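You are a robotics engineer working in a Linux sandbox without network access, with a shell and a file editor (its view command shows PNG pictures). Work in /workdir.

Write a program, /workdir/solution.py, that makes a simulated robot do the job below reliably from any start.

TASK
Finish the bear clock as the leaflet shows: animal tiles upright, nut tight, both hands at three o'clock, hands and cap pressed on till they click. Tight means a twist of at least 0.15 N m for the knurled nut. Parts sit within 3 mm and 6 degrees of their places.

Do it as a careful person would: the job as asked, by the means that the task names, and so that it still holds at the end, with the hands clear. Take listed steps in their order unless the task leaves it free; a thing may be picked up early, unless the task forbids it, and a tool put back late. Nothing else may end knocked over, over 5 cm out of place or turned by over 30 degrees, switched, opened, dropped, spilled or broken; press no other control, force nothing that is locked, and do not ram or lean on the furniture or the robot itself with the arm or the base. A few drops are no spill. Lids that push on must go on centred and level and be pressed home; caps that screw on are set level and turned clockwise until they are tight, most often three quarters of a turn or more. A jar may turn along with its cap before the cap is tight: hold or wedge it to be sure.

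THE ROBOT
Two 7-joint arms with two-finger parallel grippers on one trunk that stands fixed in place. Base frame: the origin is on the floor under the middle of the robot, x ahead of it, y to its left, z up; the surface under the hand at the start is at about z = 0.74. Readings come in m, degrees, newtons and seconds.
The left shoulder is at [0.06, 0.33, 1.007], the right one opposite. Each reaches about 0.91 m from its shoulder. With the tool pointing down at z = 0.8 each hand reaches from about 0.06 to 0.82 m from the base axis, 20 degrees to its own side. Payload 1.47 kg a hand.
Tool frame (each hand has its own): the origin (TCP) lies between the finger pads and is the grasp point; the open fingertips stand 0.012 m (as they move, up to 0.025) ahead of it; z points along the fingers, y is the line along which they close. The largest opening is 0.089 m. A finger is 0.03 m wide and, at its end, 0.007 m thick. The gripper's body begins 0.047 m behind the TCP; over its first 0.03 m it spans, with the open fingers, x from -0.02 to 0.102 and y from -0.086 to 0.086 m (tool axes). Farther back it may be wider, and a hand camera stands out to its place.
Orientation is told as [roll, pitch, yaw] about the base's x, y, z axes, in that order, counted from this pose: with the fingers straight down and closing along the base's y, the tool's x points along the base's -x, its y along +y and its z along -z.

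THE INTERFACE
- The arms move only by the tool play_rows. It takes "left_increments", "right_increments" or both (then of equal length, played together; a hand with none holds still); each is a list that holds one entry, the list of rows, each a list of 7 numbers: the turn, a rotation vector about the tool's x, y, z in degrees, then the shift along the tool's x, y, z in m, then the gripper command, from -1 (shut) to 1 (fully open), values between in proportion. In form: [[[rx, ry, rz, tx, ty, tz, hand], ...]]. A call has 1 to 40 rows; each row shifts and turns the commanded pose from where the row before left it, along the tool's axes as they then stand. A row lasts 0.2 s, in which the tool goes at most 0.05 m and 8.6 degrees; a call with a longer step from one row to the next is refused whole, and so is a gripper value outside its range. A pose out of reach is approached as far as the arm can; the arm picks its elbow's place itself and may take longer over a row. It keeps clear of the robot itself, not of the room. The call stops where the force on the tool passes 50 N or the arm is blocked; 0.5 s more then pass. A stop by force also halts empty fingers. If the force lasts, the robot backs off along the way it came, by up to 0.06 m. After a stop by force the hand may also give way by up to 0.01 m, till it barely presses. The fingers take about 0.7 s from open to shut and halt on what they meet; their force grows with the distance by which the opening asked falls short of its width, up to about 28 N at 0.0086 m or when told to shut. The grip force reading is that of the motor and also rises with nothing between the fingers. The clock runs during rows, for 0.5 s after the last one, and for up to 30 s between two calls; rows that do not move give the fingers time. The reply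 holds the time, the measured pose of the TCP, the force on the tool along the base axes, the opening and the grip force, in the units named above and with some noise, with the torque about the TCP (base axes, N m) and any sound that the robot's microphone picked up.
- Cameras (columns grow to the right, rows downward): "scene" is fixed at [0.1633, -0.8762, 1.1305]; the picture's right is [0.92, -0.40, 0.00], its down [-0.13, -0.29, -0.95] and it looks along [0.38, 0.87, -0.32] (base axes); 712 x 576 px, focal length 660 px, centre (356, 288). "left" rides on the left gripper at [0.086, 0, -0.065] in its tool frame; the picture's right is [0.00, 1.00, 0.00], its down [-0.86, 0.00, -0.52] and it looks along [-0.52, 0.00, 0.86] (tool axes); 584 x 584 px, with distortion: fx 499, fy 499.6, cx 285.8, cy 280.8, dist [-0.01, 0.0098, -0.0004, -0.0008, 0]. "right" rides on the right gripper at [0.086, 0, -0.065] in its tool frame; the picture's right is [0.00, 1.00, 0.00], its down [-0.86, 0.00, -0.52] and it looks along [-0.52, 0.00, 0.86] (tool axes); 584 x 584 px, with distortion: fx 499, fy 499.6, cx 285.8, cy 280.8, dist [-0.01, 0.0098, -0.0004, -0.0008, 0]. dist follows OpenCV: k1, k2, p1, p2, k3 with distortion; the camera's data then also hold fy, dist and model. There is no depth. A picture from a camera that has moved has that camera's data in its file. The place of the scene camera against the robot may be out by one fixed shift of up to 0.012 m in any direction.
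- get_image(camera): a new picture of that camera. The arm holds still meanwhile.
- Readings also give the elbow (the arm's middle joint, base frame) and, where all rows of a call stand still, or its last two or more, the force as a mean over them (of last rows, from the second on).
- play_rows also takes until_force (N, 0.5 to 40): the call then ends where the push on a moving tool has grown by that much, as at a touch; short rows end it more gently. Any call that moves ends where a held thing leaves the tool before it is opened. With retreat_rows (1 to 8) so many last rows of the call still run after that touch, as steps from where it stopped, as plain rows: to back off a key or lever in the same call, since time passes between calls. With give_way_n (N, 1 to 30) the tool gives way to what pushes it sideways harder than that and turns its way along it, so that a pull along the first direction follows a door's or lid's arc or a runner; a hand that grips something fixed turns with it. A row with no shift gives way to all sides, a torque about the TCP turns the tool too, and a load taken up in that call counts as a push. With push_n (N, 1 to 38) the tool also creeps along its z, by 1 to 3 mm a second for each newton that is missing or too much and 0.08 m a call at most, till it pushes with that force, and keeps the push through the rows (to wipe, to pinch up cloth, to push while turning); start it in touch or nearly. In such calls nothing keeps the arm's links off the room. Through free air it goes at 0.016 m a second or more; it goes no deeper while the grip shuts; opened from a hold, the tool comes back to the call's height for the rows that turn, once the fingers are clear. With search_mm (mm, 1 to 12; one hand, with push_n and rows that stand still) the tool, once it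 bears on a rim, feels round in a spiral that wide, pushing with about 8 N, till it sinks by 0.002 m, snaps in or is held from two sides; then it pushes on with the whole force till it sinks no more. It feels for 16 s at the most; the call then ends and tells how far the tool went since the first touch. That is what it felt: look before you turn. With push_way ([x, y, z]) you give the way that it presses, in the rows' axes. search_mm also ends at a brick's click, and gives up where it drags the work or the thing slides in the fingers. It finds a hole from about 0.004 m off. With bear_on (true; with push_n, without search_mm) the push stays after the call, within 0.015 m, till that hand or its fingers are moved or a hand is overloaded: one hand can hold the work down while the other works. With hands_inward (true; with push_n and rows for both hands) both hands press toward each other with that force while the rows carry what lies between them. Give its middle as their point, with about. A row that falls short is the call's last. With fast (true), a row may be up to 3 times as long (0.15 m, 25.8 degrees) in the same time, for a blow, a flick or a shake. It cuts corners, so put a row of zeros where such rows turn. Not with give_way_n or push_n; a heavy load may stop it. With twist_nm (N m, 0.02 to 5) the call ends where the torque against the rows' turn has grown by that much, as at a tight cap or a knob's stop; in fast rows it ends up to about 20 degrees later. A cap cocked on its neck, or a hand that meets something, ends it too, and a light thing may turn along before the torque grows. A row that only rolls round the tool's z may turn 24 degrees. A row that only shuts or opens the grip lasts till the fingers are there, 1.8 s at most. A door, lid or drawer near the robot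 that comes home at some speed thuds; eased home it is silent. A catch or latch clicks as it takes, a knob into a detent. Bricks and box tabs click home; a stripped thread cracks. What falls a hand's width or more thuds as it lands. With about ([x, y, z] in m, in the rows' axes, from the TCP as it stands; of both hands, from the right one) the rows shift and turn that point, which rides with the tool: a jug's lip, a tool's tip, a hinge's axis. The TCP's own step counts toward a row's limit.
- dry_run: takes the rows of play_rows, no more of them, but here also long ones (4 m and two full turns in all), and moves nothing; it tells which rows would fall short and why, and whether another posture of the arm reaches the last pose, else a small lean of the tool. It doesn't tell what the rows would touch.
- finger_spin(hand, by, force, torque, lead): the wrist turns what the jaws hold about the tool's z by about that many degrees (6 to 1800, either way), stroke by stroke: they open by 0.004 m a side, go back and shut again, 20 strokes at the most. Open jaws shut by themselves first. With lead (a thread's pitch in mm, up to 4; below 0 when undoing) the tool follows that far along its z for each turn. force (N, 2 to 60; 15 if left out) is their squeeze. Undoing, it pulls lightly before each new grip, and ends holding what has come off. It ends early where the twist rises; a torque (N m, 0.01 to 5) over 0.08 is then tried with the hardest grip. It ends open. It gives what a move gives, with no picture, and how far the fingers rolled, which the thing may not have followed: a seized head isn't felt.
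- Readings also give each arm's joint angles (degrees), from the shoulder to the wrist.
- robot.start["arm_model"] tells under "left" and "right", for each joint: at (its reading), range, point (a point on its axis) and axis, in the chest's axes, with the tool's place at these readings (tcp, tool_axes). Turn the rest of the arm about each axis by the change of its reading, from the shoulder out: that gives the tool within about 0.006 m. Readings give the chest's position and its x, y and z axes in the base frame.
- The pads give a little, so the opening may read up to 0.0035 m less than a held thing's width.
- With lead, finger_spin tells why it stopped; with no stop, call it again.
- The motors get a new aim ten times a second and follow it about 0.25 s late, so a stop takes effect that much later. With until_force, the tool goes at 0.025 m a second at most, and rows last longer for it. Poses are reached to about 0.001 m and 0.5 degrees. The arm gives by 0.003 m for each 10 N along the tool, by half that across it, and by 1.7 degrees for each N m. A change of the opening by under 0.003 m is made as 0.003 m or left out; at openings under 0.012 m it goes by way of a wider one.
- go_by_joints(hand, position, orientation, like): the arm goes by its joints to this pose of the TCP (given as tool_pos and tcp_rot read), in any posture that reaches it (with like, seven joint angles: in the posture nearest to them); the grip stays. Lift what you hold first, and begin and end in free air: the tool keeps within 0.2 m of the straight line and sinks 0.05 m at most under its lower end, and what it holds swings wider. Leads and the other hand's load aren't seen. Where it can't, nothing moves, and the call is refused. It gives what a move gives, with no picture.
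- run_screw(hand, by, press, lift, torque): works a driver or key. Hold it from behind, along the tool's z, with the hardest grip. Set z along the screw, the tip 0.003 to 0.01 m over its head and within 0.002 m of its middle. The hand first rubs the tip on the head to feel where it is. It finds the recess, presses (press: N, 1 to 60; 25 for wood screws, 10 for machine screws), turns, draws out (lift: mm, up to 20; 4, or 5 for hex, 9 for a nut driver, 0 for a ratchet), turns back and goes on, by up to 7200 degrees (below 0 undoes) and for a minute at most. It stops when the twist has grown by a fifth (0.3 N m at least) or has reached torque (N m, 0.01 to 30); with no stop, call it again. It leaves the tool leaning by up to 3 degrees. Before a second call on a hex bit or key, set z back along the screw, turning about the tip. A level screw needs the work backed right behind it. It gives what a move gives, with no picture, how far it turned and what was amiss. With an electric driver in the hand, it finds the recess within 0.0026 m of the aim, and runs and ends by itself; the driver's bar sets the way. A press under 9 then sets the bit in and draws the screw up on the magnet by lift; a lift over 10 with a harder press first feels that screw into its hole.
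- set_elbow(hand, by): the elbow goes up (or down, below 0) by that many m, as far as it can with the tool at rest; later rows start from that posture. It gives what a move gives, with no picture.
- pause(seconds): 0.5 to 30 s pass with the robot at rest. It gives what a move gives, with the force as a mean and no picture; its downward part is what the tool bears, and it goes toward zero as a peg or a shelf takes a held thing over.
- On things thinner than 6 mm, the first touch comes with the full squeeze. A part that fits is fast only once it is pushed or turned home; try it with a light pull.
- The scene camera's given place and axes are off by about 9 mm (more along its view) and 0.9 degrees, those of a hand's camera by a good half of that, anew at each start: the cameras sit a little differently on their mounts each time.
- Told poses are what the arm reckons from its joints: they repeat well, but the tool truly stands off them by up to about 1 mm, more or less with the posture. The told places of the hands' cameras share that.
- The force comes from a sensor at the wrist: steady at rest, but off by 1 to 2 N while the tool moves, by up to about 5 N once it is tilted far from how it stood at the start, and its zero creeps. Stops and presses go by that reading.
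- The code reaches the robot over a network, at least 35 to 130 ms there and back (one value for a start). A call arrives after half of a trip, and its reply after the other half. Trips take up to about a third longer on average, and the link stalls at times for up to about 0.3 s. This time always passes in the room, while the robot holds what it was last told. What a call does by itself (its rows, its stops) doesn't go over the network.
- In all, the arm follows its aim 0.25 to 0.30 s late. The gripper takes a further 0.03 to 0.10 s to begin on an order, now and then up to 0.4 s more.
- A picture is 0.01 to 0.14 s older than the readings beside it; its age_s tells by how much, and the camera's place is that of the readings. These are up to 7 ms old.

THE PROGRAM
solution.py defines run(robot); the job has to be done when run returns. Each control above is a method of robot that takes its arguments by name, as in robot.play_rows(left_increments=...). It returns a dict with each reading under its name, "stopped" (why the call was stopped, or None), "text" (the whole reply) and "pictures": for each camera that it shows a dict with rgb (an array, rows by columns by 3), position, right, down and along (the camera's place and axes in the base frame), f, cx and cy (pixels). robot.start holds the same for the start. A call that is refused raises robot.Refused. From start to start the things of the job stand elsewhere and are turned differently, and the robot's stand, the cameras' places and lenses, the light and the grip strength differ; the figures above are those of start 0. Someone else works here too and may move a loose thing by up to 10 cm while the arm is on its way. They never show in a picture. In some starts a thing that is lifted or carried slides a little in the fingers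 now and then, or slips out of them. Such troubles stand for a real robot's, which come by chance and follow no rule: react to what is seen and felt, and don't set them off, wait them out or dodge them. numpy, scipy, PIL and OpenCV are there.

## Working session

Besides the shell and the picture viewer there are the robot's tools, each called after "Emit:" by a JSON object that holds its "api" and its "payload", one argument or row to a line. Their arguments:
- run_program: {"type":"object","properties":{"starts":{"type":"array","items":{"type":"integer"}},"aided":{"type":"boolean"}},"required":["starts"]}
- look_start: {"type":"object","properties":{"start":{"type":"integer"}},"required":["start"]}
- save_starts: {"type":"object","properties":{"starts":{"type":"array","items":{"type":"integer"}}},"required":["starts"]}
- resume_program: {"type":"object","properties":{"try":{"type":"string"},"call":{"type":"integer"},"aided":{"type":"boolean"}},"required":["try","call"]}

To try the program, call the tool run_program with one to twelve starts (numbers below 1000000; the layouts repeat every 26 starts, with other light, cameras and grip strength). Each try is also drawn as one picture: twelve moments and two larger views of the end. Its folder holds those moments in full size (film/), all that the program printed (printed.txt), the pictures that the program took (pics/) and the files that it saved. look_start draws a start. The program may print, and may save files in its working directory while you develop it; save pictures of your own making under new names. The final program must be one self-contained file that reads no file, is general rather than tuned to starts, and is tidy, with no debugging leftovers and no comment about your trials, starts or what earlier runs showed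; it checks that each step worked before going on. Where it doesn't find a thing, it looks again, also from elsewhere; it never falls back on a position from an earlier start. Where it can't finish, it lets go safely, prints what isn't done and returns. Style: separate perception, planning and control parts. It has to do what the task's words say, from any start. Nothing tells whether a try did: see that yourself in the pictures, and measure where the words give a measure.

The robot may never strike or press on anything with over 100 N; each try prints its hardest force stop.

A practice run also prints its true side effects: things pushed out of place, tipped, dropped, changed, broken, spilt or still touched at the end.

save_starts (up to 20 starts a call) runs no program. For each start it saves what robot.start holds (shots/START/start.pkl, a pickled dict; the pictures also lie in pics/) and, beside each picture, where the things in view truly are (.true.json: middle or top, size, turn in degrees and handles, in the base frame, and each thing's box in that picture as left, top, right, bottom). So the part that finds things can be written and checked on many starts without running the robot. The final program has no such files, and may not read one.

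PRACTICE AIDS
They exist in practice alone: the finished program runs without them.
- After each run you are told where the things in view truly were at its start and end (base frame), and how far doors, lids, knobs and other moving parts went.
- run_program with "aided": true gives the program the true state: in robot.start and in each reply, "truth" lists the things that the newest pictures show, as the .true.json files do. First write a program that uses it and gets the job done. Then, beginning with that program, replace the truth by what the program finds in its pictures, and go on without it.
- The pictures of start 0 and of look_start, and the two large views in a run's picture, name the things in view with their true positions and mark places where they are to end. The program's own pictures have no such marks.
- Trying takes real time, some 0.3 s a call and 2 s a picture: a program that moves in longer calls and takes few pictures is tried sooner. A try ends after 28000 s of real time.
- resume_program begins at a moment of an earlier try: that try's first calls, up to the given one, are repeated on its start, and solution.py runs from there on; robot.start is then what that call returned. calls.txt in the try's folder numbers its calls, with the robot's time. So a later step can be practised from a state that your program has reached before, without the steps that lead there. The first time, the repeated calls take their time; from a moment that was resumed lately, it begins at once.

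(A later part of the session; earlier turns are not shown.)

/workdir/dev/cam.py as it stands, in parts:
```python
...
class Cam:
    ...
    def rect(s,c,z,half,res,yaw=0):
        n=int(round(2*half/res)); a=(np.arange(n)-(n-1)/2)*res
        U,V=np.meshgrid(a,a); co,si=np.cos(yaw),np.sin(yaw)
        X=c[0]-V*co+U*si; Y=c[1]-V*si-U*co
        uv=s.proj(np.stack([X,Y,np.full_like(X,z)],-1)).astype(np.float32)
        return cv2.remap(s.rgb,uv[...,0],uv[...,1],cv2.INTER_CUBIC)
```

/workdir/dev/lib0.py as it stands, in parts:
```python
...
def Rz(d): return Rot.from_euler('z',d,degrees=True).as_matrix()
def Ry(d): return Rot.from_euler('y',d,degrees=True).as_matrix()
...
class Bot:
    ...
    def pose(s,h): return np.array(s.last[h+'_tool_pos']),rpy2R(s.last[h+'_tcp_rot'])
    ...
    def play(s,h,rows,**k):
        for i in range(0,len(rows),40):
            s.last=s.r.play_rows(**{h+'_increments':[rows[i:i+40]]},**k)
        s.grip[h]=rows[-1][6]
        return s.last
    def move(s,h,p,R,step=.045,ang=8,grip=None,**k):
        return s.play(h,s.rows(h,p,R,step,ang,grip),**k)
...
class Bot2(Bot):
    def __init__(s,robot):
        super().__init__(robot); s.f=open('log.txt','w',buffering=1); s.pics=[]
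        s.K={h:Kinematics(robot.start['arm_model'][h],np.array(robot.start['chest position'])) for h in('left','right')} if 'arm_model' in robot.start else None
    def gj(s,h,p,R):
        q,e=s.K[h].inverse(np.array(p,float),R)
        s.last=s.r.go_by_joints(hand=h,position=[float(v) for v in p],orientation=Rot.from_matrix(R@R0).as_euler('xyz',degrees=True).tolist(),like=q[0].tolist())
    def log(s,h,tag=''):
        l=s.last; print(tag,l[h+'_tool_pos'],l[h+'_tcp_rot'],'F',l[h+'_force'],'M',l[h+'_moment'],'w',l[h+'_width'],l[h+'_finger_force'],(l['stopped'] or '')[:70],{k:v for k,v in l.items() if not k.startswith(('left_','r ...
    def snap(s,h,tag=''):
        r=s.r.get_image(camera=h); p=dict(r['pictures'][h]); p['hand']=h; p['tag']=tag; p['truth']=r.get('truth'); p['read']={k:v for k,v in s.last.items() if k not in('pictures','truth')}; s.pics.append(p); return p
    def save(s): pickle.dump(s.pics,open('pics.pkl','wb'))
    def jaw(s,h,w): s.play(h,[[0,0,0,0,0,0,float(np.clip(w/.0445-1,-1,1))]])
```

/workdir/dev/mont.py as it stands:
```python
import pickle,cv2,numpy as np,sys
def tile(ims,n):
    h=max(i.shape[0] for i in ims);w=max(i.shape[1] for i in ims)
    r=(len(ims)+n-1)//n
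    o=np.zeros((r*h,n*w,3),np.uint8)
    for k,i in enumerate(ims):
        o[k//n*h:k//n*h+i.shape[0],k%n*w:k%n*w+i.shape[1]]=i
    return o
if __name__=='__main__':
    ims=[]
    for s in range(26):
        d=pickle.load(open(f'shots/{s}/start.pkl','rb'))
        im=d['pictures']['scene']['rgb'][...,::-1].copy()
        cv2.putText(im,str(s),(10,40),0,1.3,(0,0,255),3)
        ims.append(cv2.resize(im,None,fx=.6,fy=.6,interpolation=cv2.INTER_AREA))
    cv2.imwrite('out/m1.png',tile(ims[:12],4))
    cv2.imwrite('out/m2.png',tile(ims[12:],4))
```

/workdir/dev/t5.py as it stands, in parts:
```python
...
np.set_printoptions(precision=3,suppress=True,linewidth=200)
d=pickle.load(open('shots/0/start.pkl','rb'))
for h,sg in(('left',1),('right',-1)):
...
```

View /workdir/out/a.png

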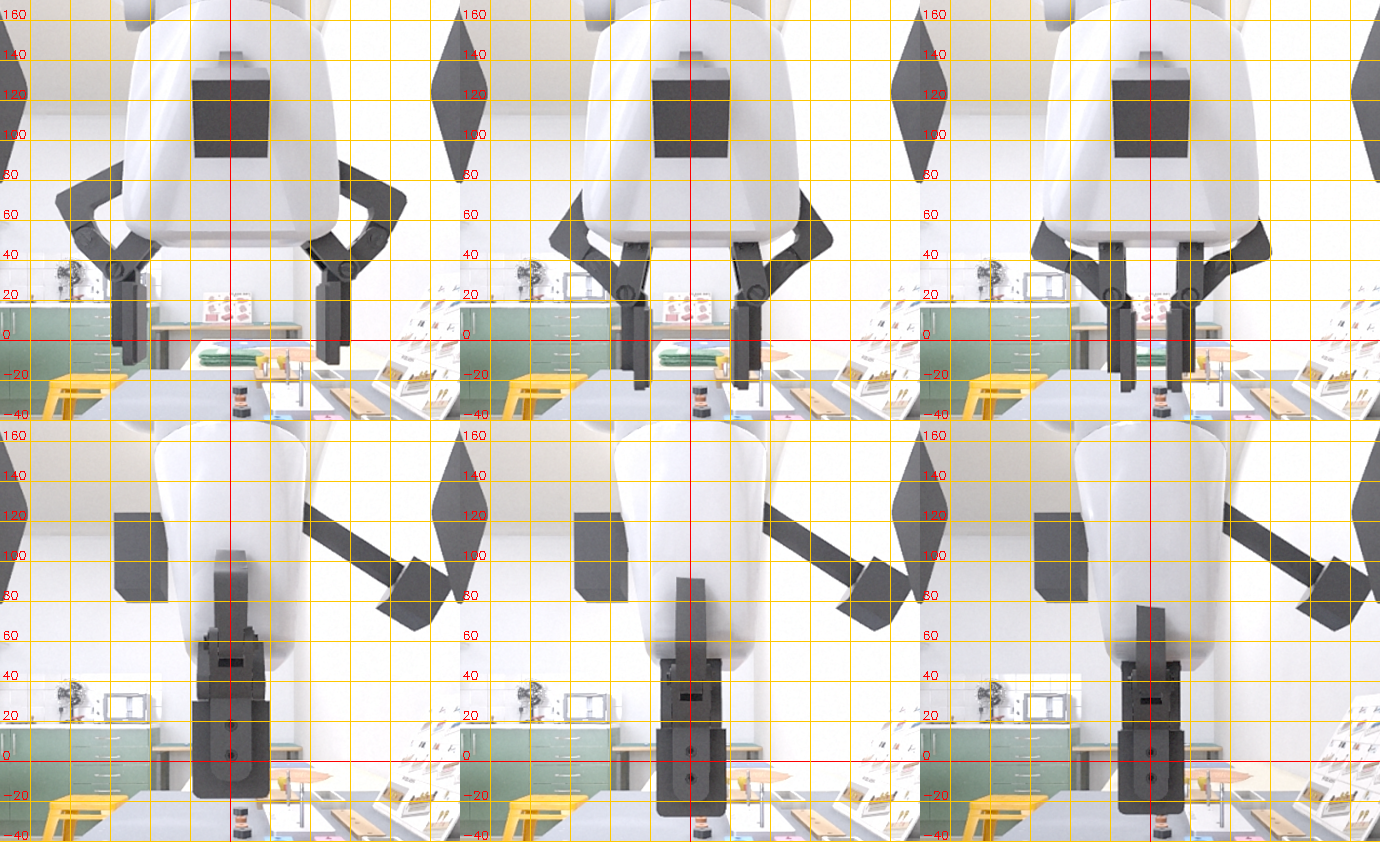

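```bash
cd /workdir; cat > dev/t8.py <<'E'
import sys,glob; sys.path.insert(0,'dev')
import pickle; from cam import *; from mont import tile
P=pickle.load(open('runs/007_start0/pics.pkl','rb'))[6:]
he=np.array([[ 0.592,1.033,-4.067,-0.352,0.473,0.204],[4.295,-3.294,-4.433,0.12,-0.547,-0.053]])/np.r_[[1e3]*3,[57.3]*3]
T=[(.575,.173,-2,.754),(.442,.177,-118,.754),(.508,.255,-86,.754),(.643,.35,-49,.754),(.712,.205,-118,.754),(.631,.239,-101,.754),(.409,.305,23,.749),(.694,.402,-102,.752),(.81,.39,0,.752),(.509,-.258,-179,.754),(.565,-.209,-86,.754),(.547,-.392,119,.75),(.568,-.333,83,.75)]
tops=[p for p in P if p['tag']=='top']; ims=[]
for p,t in zip(tops,T):
    c=Cam(p,he[int(p['hand']=='right')]); big=t[3]==.75 or t[0]>.8
    im=c.rect([t[0]-.001,t[1]],t[3],.05 if big else .025,.0003 if big else .00015,np.radians(t[2]+90))[...,::-1].copy()
    n=im.shape[0]
    for k in range(-20,21,5):
        q=int(n/2+k/.15); cv2.line(im,(q,0),(q,10),(0,0,255),1); cv2.line(im,(0,q),(10,q),(0,0,255),1)
    ims.append(im)
cv2.imwrite('out/a.png',tile(ims,5))
hov=[p['rgb'][::-1,::-1,::-1][130:450,130:450] for p in P if p['tag']=='hover']
cv2.imwrite('out/b.png',tile([hov[i] for i in(0,1,4,6,7,8,9,10)],4))
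E
python3 dev/t8.py
```

```text
(no output)
```

View /workdir/out/a.png

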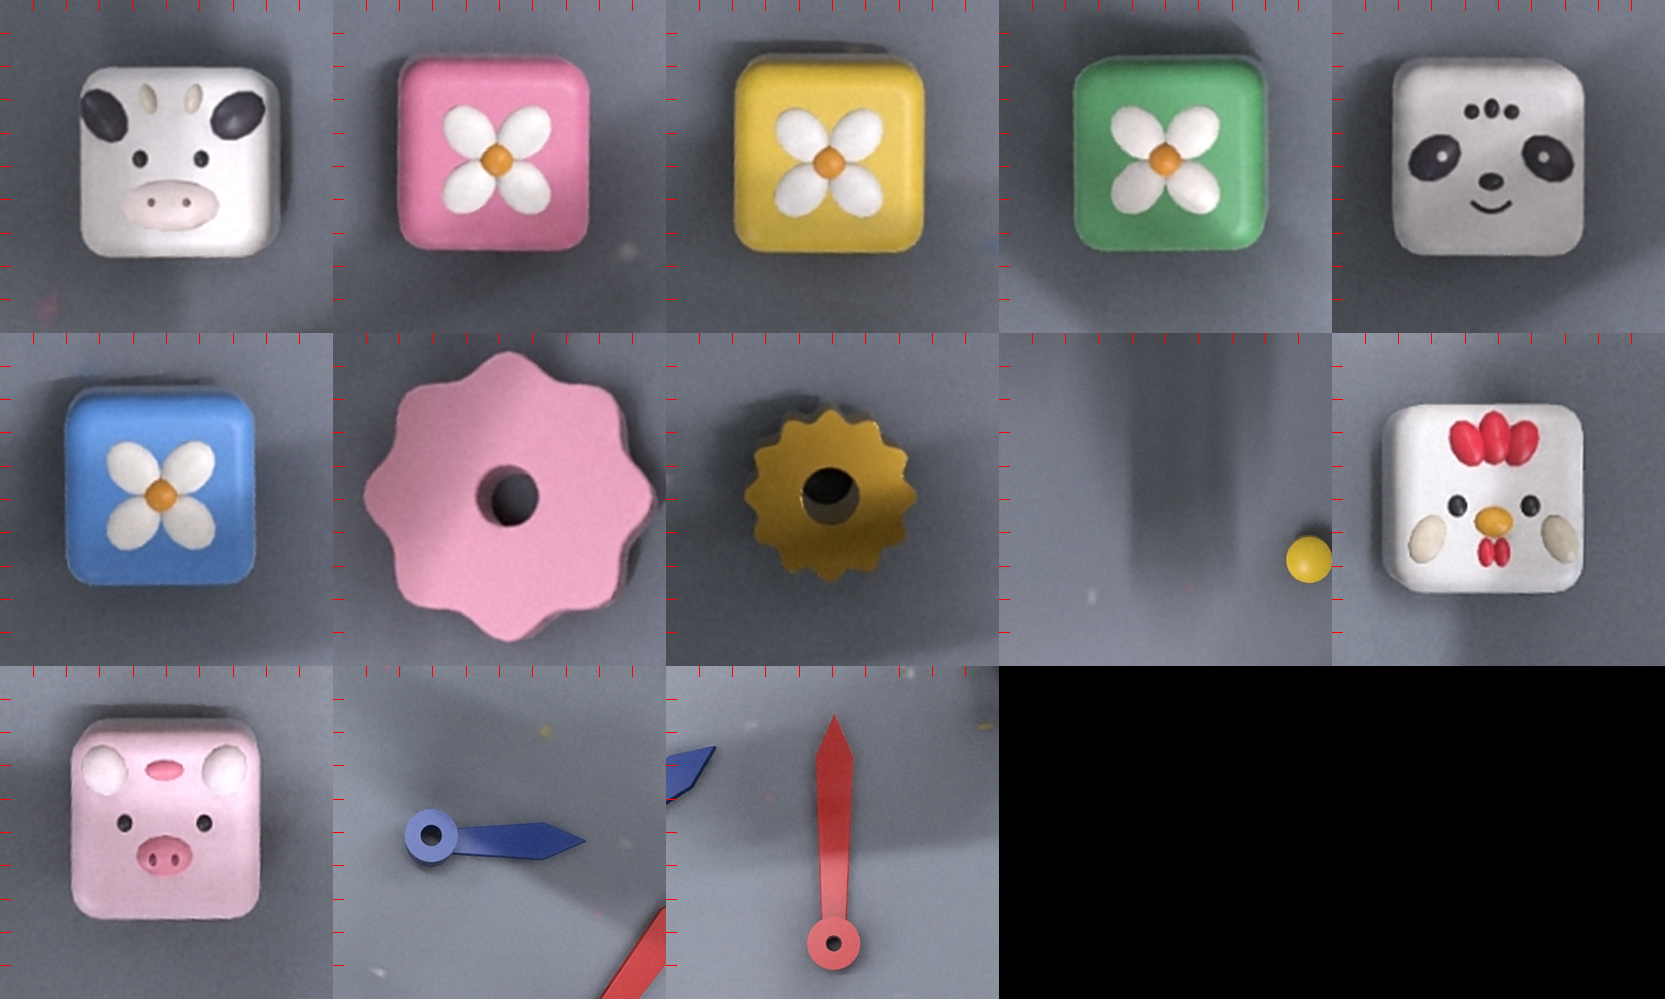

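View /workdir/out/b.png

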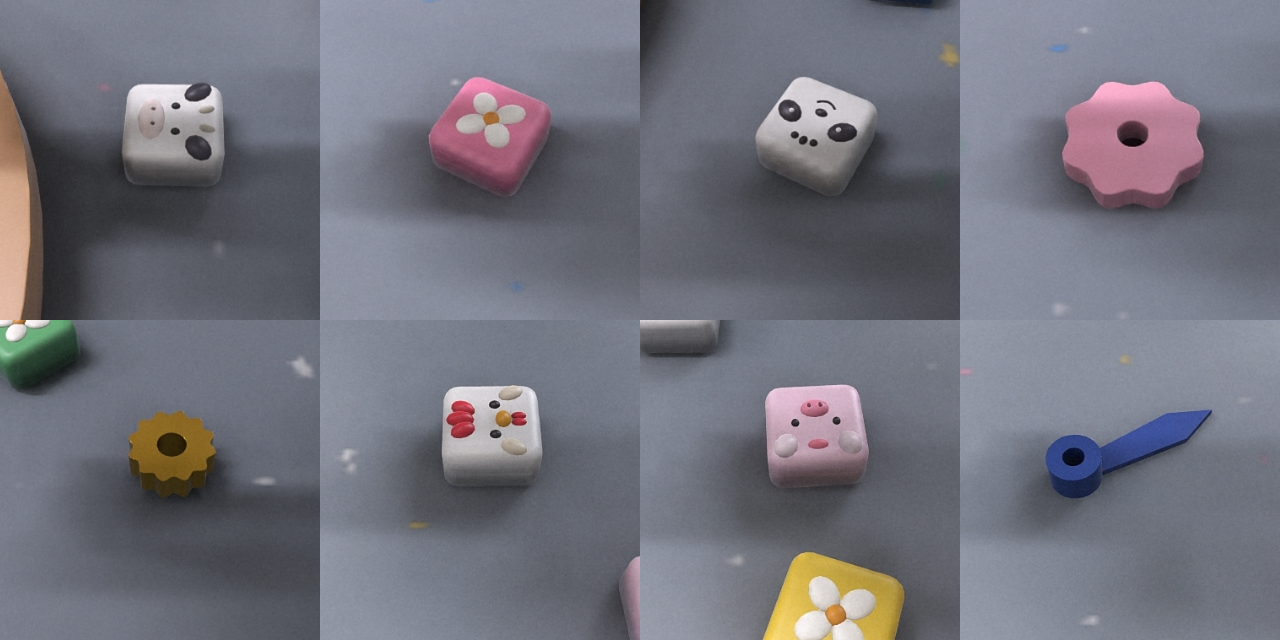

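```bash
cd /workdir; cat >> dev/lib0.py <<'E'
def ori(psi,tilt=0): return Rz(psi)@Ry(-tilt)@np.diag([1.,-1,-1])
def tip(w): return float(np.interp(w,[0,.018,.029,.036,.0446,.067,.089],[.0245,.025,.0248,.0244,.0236,.0193,.0122]))
E
cat > dev/e5.py <<'E'
def run(robot):
    b=Bot2(robot); C=np.array([.6336,.009]); h='left'
    def pick(h,xy,psi,w,clear):
        z=.74+tip(w)+clear; R=ori(psi)
        b.jaw(h,w+.012); b.gj(h,[*xy,.87],R); b.move(h,[*xy,z+.004],R,step=.02); b.move(h,[*xy,z],R); b.jaw(h,0); b.log(h,'grip'); b.snap(h,'grip')
        b.move(h,[*xy,.87],R,step=.02); b.log(h,'lift'); return z-.74
    b.gj('right',[.35,-.4,1.0],ori(90))
    dz=pick(h,[.4089,.3061],23+22.5,.04,.002)
    R=ori(22.5); b.move(h,[*C,.87],R); b.move(h,[*C,.822+dz],R); b.log(h,'over'); b.snap(h,'over')
    b.move(h,[*C,.768+dz],R,step=.003,until_force=3); b.log(h,f'down {.77+dz:.4f}'); b.snap(h,'down')
    b.jaw(h,.052); b.move(h,[*C,.87],R,step=.02); b.snap(h,'after')
    dz=pick(h,[.6937,.4022],-102+15+90,.025,.003)
    R=ori(0); b.move(h,[*C,.87],R); b.move(h,[*C,.822+dz],R); b.log(h,'over'); b.snap(h,'over')
    b.move(h,[*C,.775+dz],R,step=.003,until_force=3); b.log(h,f'down {.779+dz:.4f}'); b.snap(h,'down')
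    for i in range(4):
        t=time.time(); b.last=robot.finger_spin(hand=h,by=1800,force=15,torque=.25,lead=1.25); b.log(h,f'spin {time.time()-t:.0f} {b.last["t"]}'); b.snap(h,'spin')
        if b.last['stopped']: break
    b.save()
E
cat dev/kin0.py dev/lib0.py dev/e5.py > solution.py
```

```text
(no output)
```

Emit:
{"api": "run_program", "payload": {
  "starts": [0]
}}

```text
start 0: the program ran to its end; ended at 183 s after 32 calls; force stops 0; side effects: none; picture: runs/008_start0/film.png
truly, at the start (base frame, m): cow hour tile middle [0.575, 0.173, 0.747], turned -2.0 degrees; flower tile middle [0.457, -0.069, 0.747], turned -120.0 degrees; flower tile middle [0.442, 0.177, 0.747], turned -118.0 degrees; hen hour tile middle [0.509, -0.258, 0.747], turned -179.0 degrees; flower tile middle [0.508, 0.255, 0.747], turned -86.0 degrees; piglet hour tile middle [0.565, -0.209, 0.747], turned -86.0 degrees; flower tile middle [0.643, 0.35, 0.747], turned -49.0 degrees; flower tile middle [0.622, -0.205, 0.747], turned 162.0 degrees; panda hour tile middle [0.712, 0.205, 0.747], turned -118.0 degrees; flower tile middle [0.681, -0.184, 0.747], turned -75.0 degrees; flower tile middle [0.631, 0.239, 0.747], turned -101.0 degrees; flower tile middle [0.79, -0.303, 0.747], turned -151.0 degrees; rosette middle [0.409, 0.305, 0.744], turned 23.0 degrees; knurled nut middle [0.694, 0.402, 0.746], turned -102.0 degrees; short clock hand middle [0.547, -0.392, 0.745], turned 119.0 degrees; long clock hand middle [0.568, -0.333, 0.745], turned 83.0 degrees
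truly, at the end (base frame, m): cow hour tile middle [0.575, 0.173, 0.747], turned -2.0 degrees; flower tile middle [0.457, -0.069, 0.747], turned -120.0 degrees; flower tile middle [0.442, 0.177, 0.747], turned -118.0 degrees; hen hour tile middle [0.509, -0.258, 0.747], turned -179.0 degrees; flower tile middle [0.508, 0.255, 0.747], turned -86.0 degrees; piglet hour tile middle [0.565, -0.209, 0.747], turned -86.0 degrees; flower tile middle [0.643, 0.35, 0.747], turned -49.0 degrees; flower tile middle [0.622, -0.205, 0.747], turned 162.0 degrees; panda hour tile middle [0.712, 0.205, 0.747], turned -118.0 degrees; flower tile middle [0.681, -0.184, 0.747], turned -75.0 degrees; flower tile middle [0.631, 0.239, 0.747], turned -101.0 degrees; flower tile middle [0.79, -0.303, 0.747], turned -151.0 degrees; rosette middle [0.633, 0.009, 0.774], turned 0.0 degrees; knurled nut middle [0.633, 0.009, 0.785], turned -130.0 degrees; short clock hand middle [0.547, -0.392, 0.745], turned 119.0 degrees; long clock hand middle [0.568, -0.333, 0.745], turned 83.0 degrees
```

```bash
cd /workdir; cat > dev/show.py <<'E'
import sys,glob,pickle,cv2; sys.path.insert(0,'/workdir/dev')
from mont import tile
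D=sorted(glob.glob('/workdir/runs/*/'))[-1]
print(D); print(''.join(l[:420].rstrip()+'\n' for l in open(D+'log.txt')))
P=pickle.load(open(D+'pics.pkl','rb')); ims=[]
for p in P:
    im=p['rgb'][::-1,::-1,::-1][60:360,150:450].copy(); cv2.putText(im,p['tag'],(3,290),0,.5,(0,0,255)); ims.append(im)
if ims: cv2.imwrite('/workdir/out/a.png',tile(ims,5))
E
python3 dev/show.py
```

```text
/workdir/runs/008_start0/
grip [0.4089, 0.3066, 0.7661] [0.1, -0.2, -134.6] F [-0.4, 0.1, -0.2] M [-0.01, -0.06, 0.0] w 0.0396 27.4
lift [0.4084, 0.3058, 0.87] [-0.2, -0.2, -134.1] F [0.0, -0.2, -0.5] M [0.04, 0.01, 0.0] w 0.0396 27.6
over [0.6333, 0.0086, 0.8481] [0.0, 0.3, -157.6] F [-0.2, -0.2, -0.8] M [0.03, -0.02, 0.0] w 0.0396 28.2
down 0.7960 [0.6338, 0.0086, 0.7947] [0.3, 0.0, -157.6] F [-0.2, 0.4, -0.7] M [-0.06, -0.02, 0.0] w 0.0396 27.5
grip [0.6935, 0.4024, 0.767] [0.0, -0.2, -176.8] F [-0.3, 0.1, -0.4] M [-0.01, -0.04, 0.01] w 0.0241 28.0
lift [0.6929, 0.402, 0.8695] [0.0, 0.0, -176.8] F [0.2, 0.8, -1.1] M [-0.12, 0.04, 0.0] w 0.0241 28.3
over [0.6333, 0.0079, 0.8502] [0.4, 0.2, 179.9] F [0.2, 0.2, -0.1] M [-0.03, 0.03, 0.0] w 0.0241 27.3
down 0.8069 [0.6325, 0.0084, 0.8104] [-0.1, -0.2, 179.8] F [-0.2, -0.5, 0.3] M [-0.07, -0.02, 0.01] w 0.023 27.8 stopped in row 15 (left hand): the force on the tool changed by as muc {'stopped in row 15 (left hand)': "the force on the tool changed by as much as was asked; the commanded pose now lies on the row's line, as far along as the tool got"}
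spin 55 104.3 [0.6327, 0.0087, 0.8081] [0.7, -0.3, -31.1] F [-0.6, 0.2, -0.2] M [-0.02, -0.08, 0.0] w 0.0353 0.0  {'fingers rolled': 1110.0, 'strokes': 7}
spin 76 182.5 [0.633, 0.0086, 0.8063] [0.2, -0.8, 27.8] F [-0.5, 0.0, -0.2] M [0.02, -0.08, 0.01] w 0.0353 0.0 the twist at the wrist rose to the torque asked for {'fingers rolled': 1033.0, 'strokes': 8}
```

View /workdir/out/a.png

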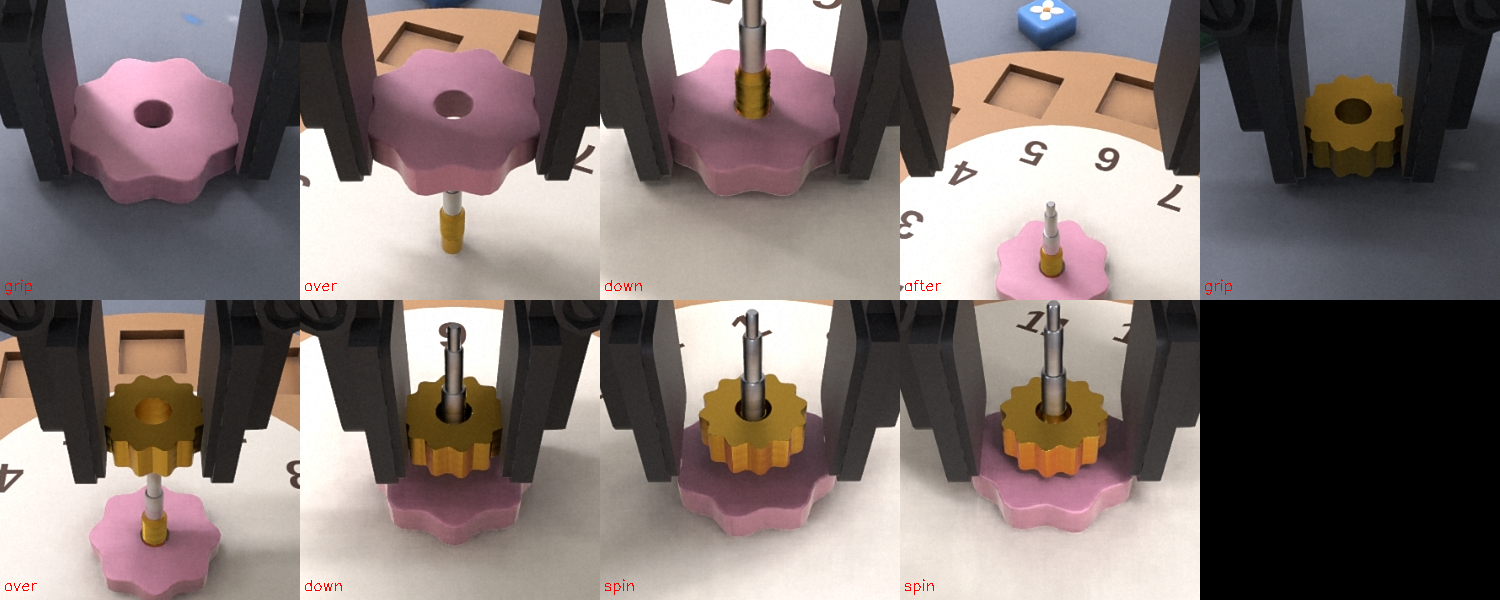

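```bash
cd /workdir; python3 - <<'E'
import pickle
d=pickle.load(open('shots/0/start.pkl','rb'))
open('dev/model0.py','w').write('MODEL0='+repr(d['arm_model'])+'\n')
E
sed -i "s/Kinematics(robot.start\['arm_model'\]\[h\],np.array(robot.start\['chest position'\])) for h in('left','right')} if 'arm_model' in robot.start else None/Kinematics(MODEL0[h],np.array([0,0,1.007])) for h in('left','right')}/" dev/lib0.py
cat > dev/e6.py <<'E'
def run(robot):
    print(list(robot.start.keys())[-8:])
    b=Bot2(robot); C=np.array([.6336,.009]); h='left'; b.grip['left']=-.2
    def pick(h,xy,psi,w,clear):
        z=.74+tip(w)+clear; R=ori(psi)
        b.jaw(h,w+.012); b.gj(h,[*xy,.87],R); b.move(h,[*xy,z+.004],R,step=.02); b.move(h,[*xy,z],R); b.jaw(h,0); b.log(h,'grip'); z=b.pose(h)[0][2]
        b.move(h,[*xy,.87],R,step=.02); return z-.74
    p,R=b.pose(h); b.move(h,p+[0,0,.07],R)
    dz=pick(h,[.5084,.2552],4,.029,.006)
    P=C+.105*np.array([-.5,.866]); R=ori(0); b.move(h,[*P,.87],R)
    for off in ([0,0],[.001,0],[.002,0],[.003,0],[0,.002],[0,-.002],[-.002,0]):
        b.move(h,[*(P+off),.774+dz],R); b.move(h,[*(P+off),.758+dz],R,step=.002,until_force=4); b.log(h,f'{off} {b.pose(h)[0][2]-dz:.4f} {b.pose(h)[0][:2]-P}')
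        if off in([0,0],[.002,0]): b.snap(h,'in')
    b.jaw(h,.04); b.move(h,[*P,.83],R,step=.02); b.snap(h,'after')
    b.move(h,[*P,.9],R); b.gj(h,[.35,.35,1.0],ori(-90))
    h='right'
    for xy,a,psi,seat in(([.5566,-.4096],119,-90,.791),([.5999,-.3369],173,0,.8015)):
        dz=pick(h,xy,a,.016,.0025); b.snap(h,'held')
        R=ori(psi); b.gj(h,[*C,.87],R); b.move(h,[*C,.822+dz],R); b.log(h,'over'); b.snap(h,'over')
        b.move(h,[*C,seat-.002+dz],R,step=.002,until_force=3); b.log(h,f'down {b.pose(h)[0][2]-dz:.4f}'); b.snap(h,'down')
        for F in (8,15,25):
            b.play(h,[[0,0,0,0,0,0,-1]]*6,push_n=F); b.log(h,f'push {F} {b.pose(h)[0][2]-dz:.4f}')
        b.snap(h,'pushed')
        b.jaw(h,.028); b.move(h,[*C,.87],R,step=.02); b.snap(h,'after')
    b.save()
E
cat dev/model0.py dev/kin0.py dev/lib0.py dev/e6.py > solution.py; tail -2 runs/008_start0/calls.txt
```

```text
31 182.5 s finger_spin
32 182.7 s get_image
```

Emit:
{"api": "resume_program", "payload": {
  "try": "runs/008_start0",
  "call": 31
}}

```text
start 0: the program ran to its end; ended at 281 s after 67 calls; force stops 0; side effects: none; picture: runs/009_start0/film.png
truly, at the start (base frame, m): cow hour tile middle [0.575, 0.173, 0.747], turned -2.0 degrees; flower tile middle [0.457, -0.069, 0.747], turned -120.0 degrees; flower tile middle [0.442, 0.177, 0.747], turned -118.0 degrees; hen hour tile middle [0.509, -0.258, 0.747], turned -179.0 degrees; flower tile middle [0.508, 0.255, 0.747], turned -86.0 degrees; piglet hour tile middle [0.565, -0.209, 0.747], turned -86.0 degrees; flower tile middle [0.643, 0.35, 0.747], turned -49.0 degrees; flower tile middle [0.622, -0.205, 0.747], turned 162.0 degrees; panda hour tile middle [0.712, 0.205, 0.747], turned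 -118.0 degrees; flower tile middle [0.681, -0.184, 0.747], turned -75.0 degrees; flower tile middle [0.631, 0.239, 0.747], turned -101.0 degrees; flower tile middle [0.79, -0.303, 0.747], turned -151.0 degrees; rosette middle [0.409, 0.305, 0.744], turned 23.0 degrees; knurled nut middle [0.694, 0.402, 0.746], turned -102.0 degrees; short clock hand middle [0.547, -0.392, 0.745], turned 119.0 degrees; long clock hand middle [0.568, -0.333, 0.745], turned 83.0 degrees
truly, at the end (base frame, m): cow hour tile middle [0.575, 0.173, 0.747], turned -2.0 degrees; flower tile middle [0.457, -0.069, 0.747], turned -120.0 degrees; flower tile middle [0.442, 0.177, 0.747], turned -118.0 degrees; hen hour tile middle [0.509, -0.258, 0.747], turned -179.0 degrees; flower tile middle [0.58, 0.101, 0.772], turned -90.0 degrees; piglet hour tile middle [0.565, -0.209, 0.747], turned -86.0 degrees; flower tile middle [0.643, 0.35, 0.747], turned -49.0 degrees; flower tile middle [0.622, -0.205, 0.747], turned 162.0 degrees; panda hour tile middle [0.712, 0.205, 0.747], turned -118.0 degrees; flower tile middle [0.681, -0.184, 0.747], turned -75.0 degrees; flower tile middle [0.631, 0.239, 0.747], turned -101.0 degrees; flower tile middle [0.79, -0.303, 0.747], turned -151.0 degrees; rosette middle [0.633, 0.009, 0.774], turned 0.0 degrees; knurled nut middle [0.633, 0.009, 0.785], turned -130.0 degrees; short clock hand middle [0.631, -0.012, 0.797], turned -95.0 degrees; long clock hand middle [0.666, 0.009, 0.808], turned -90.0 degrees
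['right_joint angles', 'right_elbow', 'chest position', 'chest axes', 'fingers rolled', 'strokes', 'pictures', 'arm_model']
```

```bash
cd /workdir; python3 dev/show.py | sed "s/stopped in row.*asked[^}]*}/STOP/"
```

```text
/workdir/runs/009_start0/
grip [0.5084, 0.2553, 0.7712] [-0.1, -0.1, -176.0] F [-0.3, 0.2, -0.3] M [-0.03, -0.06, 0.01] w 0.0292 28.4
[0, 0] 0.7650 [ 0.0003  -0.00053] [0.5814, 0.0994, 0.7962] [0.0, -0.1, 179.8] F [-0.8, 0.1, 0.0] M [0.01, -0.1, 0.01] w 0.0292 27.5 STOP
[0.001, 0] 0.7649 [0.0008  0.00017] [0.5819, 0.1001, 0.7961] [0.0, -0.1, 179.8] F [-0.6, -0.1, 0.1] M [0.03, -0.08, 0.01] w 0.0292 27.7 STOP
[0.002, 0] 0.7697 [0.0023  0.00067] [0.5834, 0.1006, 0.8009] [0.0, 0.3, -179.9] F [-0.7, 0.6, 0.1] M [-0.06, -0.08, 0.01] w 0.0292 27.8 STOP
[0.003, 0] 0.7698 [0.0025  0.00017] [0.5836, 0.1001, 0.801] [0.2, -0.3, -179.9] F [-0.7, 0.0, 0.1] M [0.03, -0.13, 0.01] w 0.0292 27.6 STOP
[0, 0.002] 0.7652 [1.0e-04 6.7e-04] [0.5812, 0.1006, 0.7964] [0.0, 0.3, -179.9] F [-0.5, -1.0, 0.0] M [-0.02, -0.11, -0.01] w 0.0292 28.1 STOP
[0, -0.002] 0.7697 [-0.0001  -0.00183] [0.581, 0.0981, 0.8009] [-0.2, -0.3, -179.9] F [-0.7, 0.8, -0.3] M [-0.06, -0.08, 0.0] w 0.0292 27.6 STOP
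[-0.002, 0] 0.7651 [-0.0007   0.00027] [0.5804, 0.1002, 0.7963] [0.0, 0.2, -180.0] F [0.5, 0.3, 0.2] M [-0.05, -0.12, 0.0] w 0.0292 27.2 STOP
grip [0.5564, -0.4091, 0.7677] [0.1, -0.3, -61.0] F [-0.4, 0.0, 0.2] M [-0.01, -0.06, 0.0] w 0.0158 28.0
over [0.6343, 0.0088, 0.8501] [-0.1, -0.1, 89.7] F [-0.1, 0.0, 0.1] M [-0.01, -0.02, 0.0] w 0.0158 28.5
down 0.8126 [0.6339, 0.009, 0.8403] [-0.1, -0.1, 89.7] F [-0.3, -0.1, 0.7] M [-0.02, -0.04, 0.0] w 0.0158 27.7 STOP
push 8 0.8125 [0.634, 0.0089, 0.8402] [-0.1, -0.1, 89.7] F [-3.7, -2.2, 7.5] M [-0.08, 0.09, 0.0] w 0.0158 28.0
push 15 0.8125 [0.634, 0.009, 0.8402] [-0.1, -0.1, 89.7] F [-7.5, -4.5, 14.4] M [-0.13, 0.18, 0.0] w 0.0158 27.9
push 25 0.7911 [0.6336, 0.0086, 0.8188] [0.0, 0.2, 89.7] F [-7.6, -5.1, 9.8] M [-0.1, 0.12, 0.0] w 0.0158 28.4
grip [0.5994, -0.337, 0.767] [0.4, -0.2, -7.0] F [-0.2, 0.0, 0.3] M [0.0, -0.04, -0.01] w 0.0158 27.6
over [0.6334, 0.0083, 0.8489] [0.0, 0.0, 179.8] F [-0.2, 0.1, -0.2] M [-0.01, -0.04, 0.0] w 0.0158 28.3
down 0.8036 [0.6341, 0.0091, 0.8306] [0.0, 0.0, 179.8] F [-0.2, -0.4, 0.8] M [-0.02, -0.03, 0.0] w 0.0158 28.0 STOP
push 8 0.8035 [0.6343, 0.0091, 0.8305] [0.0, 0.2, 179.7] F [-2.0, -2.3, 7.1] M [-0.07, 0.02, -0.01] w 0.0158 28.0
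push 15 0.8033 [0.6344, 0.009, 0.8303] [0.0, 0.2, 179.7] F [-6.5, -5.0, 15.4] M [-0.15, 0.15, 0.0] w 0.0158 27.7
push 25 0.7989 [0.6355, 0.0089, 0.8259] [0.0, 0.4, 179.7] F [-9.3, -7.5, 21.7] M [-0.2, 0.17, 0.0] w 0.0158 27.4  {'heard': 'snap, snap'}
```

View /workdir/out/a.png

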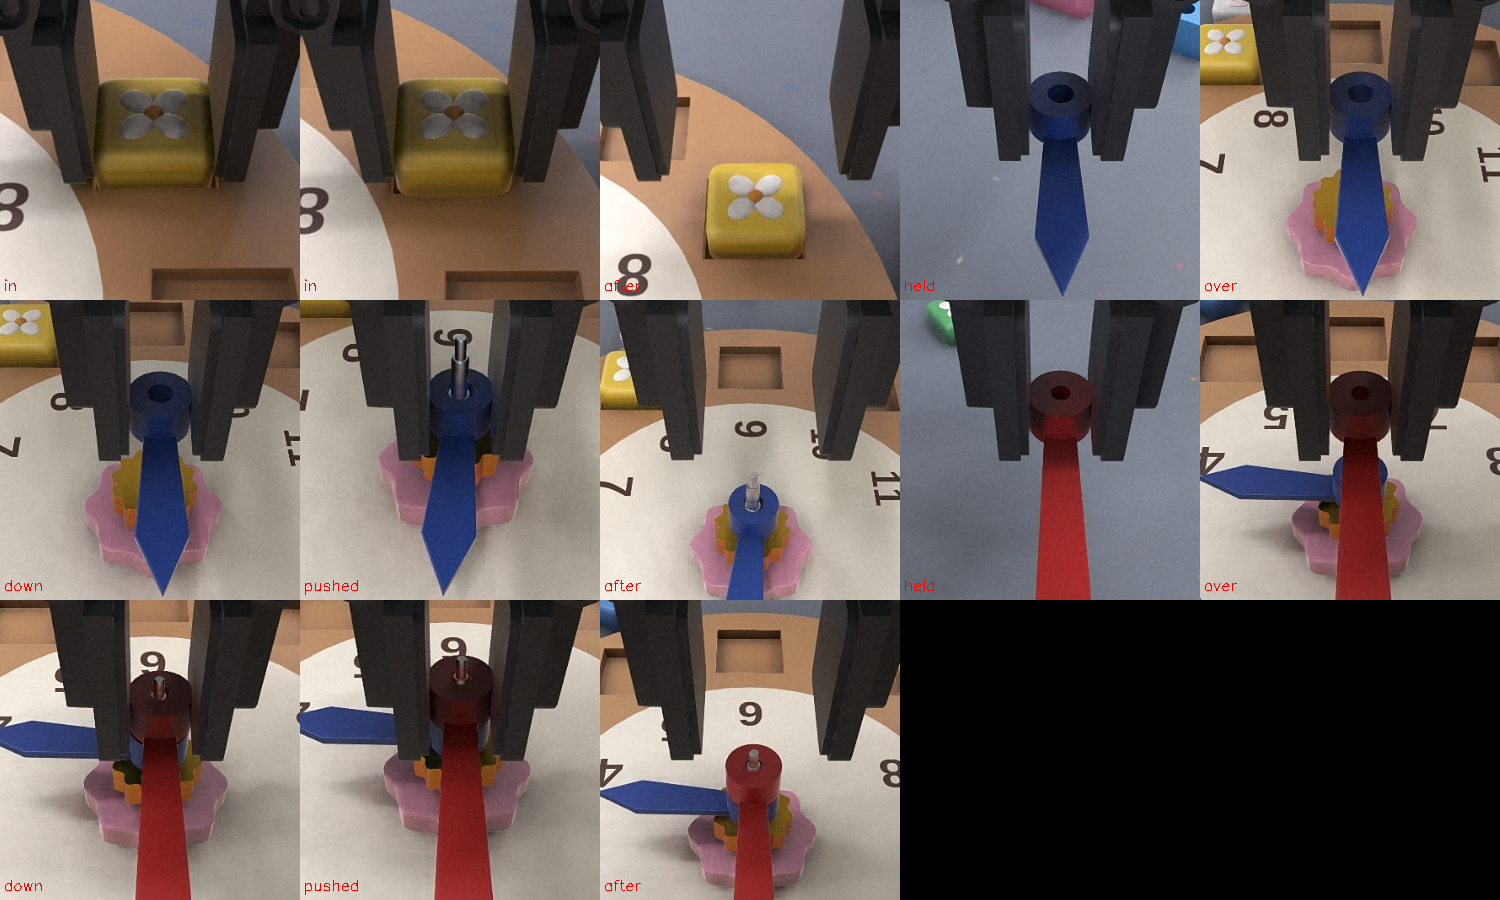

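```bash
cd /workdir; cat > dev/t9.py <<'E'
import sys,glob,json; sys.path.insert(0,'dev')
import pickle; from cam import *; from mont import tile
he=np.array([[ 0.592,1.033,-4.067,-0.352,0.473,0.204],[4.295,-3.294,-4.433,0.12,-0.547,-0.053]])/np.r_[[1e3]*3,[57.3]*3]
def load(n):
    p=json.load(open(f'runs/004_start0/pics/{n}.json')); p['rgb']=cv2.imread(f'runs/004_start0/pics/{n}.png')[...,::-1].copy(); return Cam(p,he[0])
C={n:load(n+'_left') for n in('003','005','008','010','013')}
def m(x,y): return [583-(x+.5)/1.5+.5,583-(y+.5)/1.5+.5]
def tri(obs):
    A=0;b=0
    for n,uv in obs:
        r=C[n].ray(np.array(uv,float)); r/=np.linalg.norm(r); M=np.eye(3)-np.outer(r,r); A=A+M;b=b+M@C[n].p
    return np.linalg.solve(A,b)
BL=tri([('005',m(79,705)),('010',m(5,1383-876))]); BR=tri([('003',[31,152]),('008',m(1548-876,714)),('013',m(1563-876,1393-876))])
U=tri([('003',[302,393]),('005',m(574,284)),('008',m(1031-876,285))]); U2=tri([('003',[302,518]),('005',m(577,48))])
print(BL,BR,np.linalg.norm(BL-BR),U,U2)
n=np.cross(BR-BL,U2-BL);n/=np.linalg.norm(n);print(n,np.degrees(np.arcsin(abs(n[2]))))
r=C['003'].ray(np.array([290,567.]));T=C['003'].p+r*((BL-C['003'].p)@n)/(r@n);print(T)
# colour statistics
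import collections
S=collections.defaultdict(list)
for s in range(26):
    d=pickle.load(open(f'shots/{s}/start.pkl','rb'))
    for h in('left','right'):
        c=Cam(d['pictures'][h]); im=np.log(c.rgb+8.); 
        fl=iter(['pink','yellow','blue','green'])
        for t in json.load(open(f'shots/{s}/pics/000_{h}.true.json'))['things']:
            if 'box' not in t: continue
            l,u,r,b=t['box']
            if l<30 or u<30 or r>554 or b>345: continue
            ring=im[u-25:b+25,l-25:r+25].reshape(-1,3); bg=np.median(ring,0)
            q=im[u-5:b+5,l-5:r+5].reshape(-1,3)-bg; ab=np.c_[q[:,0]-q[:,1],q[:,2]-q[:,1],q.mean(1)]
            k=np.hypot(ab[:,0],ab[:,1]) if t['name'].split()[0] not in('cow','hen','panda') else ab[:,2]
            v=np.median(ab[k>np.percentile(k,85 if 'hand' in t['name'] else 70)],0); nm=t['name'].split()[0]
            if nm=='flower': nm='f_'+('pink' if v[0]>.3 else 'green' if v[0]<-.2 and v[1]<0 else 'blue' if v[1]>0 else 'yellow')
            S[nm].append(v); S['table'].append([bg[0]-bg[1],bg[2]-bg[1],bg.mean()])
np.set_printoptions(precision=2,suppress=True)
for k,v in S.items(): v=np.array(v);print(k,len(v),np.median(v,0),v.min(0),v.max(0))
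E
python3 dev/t9.py
```

```text
[0.80252325 0.28618172 0.74466263] [ 0.79687032 -0.13442258  0.74524074] 0.42064268568157487 [0.88145993 0.07462148 0.90665228] [0.9302655  0.07441903 0.9789842 ]
[-0.87318343  0.01240528  0.48723384] 29.15893128714929
[0.94554186 0.06588765 1.00657854]
cow 20 [ 0.05 -0.08  0.56] [ 0.05 -0.09  0.5 ] [ 0.06 -0.07  0.63]
table 159 [-0.03  0.07  4.85] [-0.11 -0.04  4.52] [0.04 0.14 5.3 ]
f_pink 21 [0.52 0.12 0.3 ] [0.43 0.1  0.24] [0.53 0.14 0.36]
f_yellow 19 [ 0.18 -0.83  0.19] [ 0.06 -0.89  0.11] [ 0.2  -0.75  0.32]
f_blue 23 [-0.32  0.26  0.14] [-0.35  0.13  0.03] [-0.27  0.28  0.21]
rosette 7 [0.38 0.05 0.42] [0.33 0.04 0.38] [0.39 0.06 0.43]
hen 21 [ 0.05 -0.07  0.51] [-0.02 -0.1   0.27] [ 0.06 -0.03  0.58]
piglet 11 [0.18 0.01 0.46] [0.16 0.   0.31] [0.21 0.02 0.53]
short 12 [-0.23  0.5  -0.34] [-0.27  0.4  -0.39] [-0.16  0.54 -0.24]
long 2 [ 1.08 -0.07 -0.36] [ 1.07 -0.07 -0.37] [ 1.09 -0.07 -0.35]
panda 3 [ 0.06 -0.07  0.57] [ 0.05 -0.08  0.55] [ 0.06 -0.07  0.6 ]
f_green 14 [-0.4  -0.39  0.04] [-0.42 -0.42  0.01] [-0.38 -0.37  0.08]
knurled 6 [ 0.28 -0.99 -0.37] [ 0.26 -1.03 -0.42] [ 0.29 -0.96 -0.  ]
```

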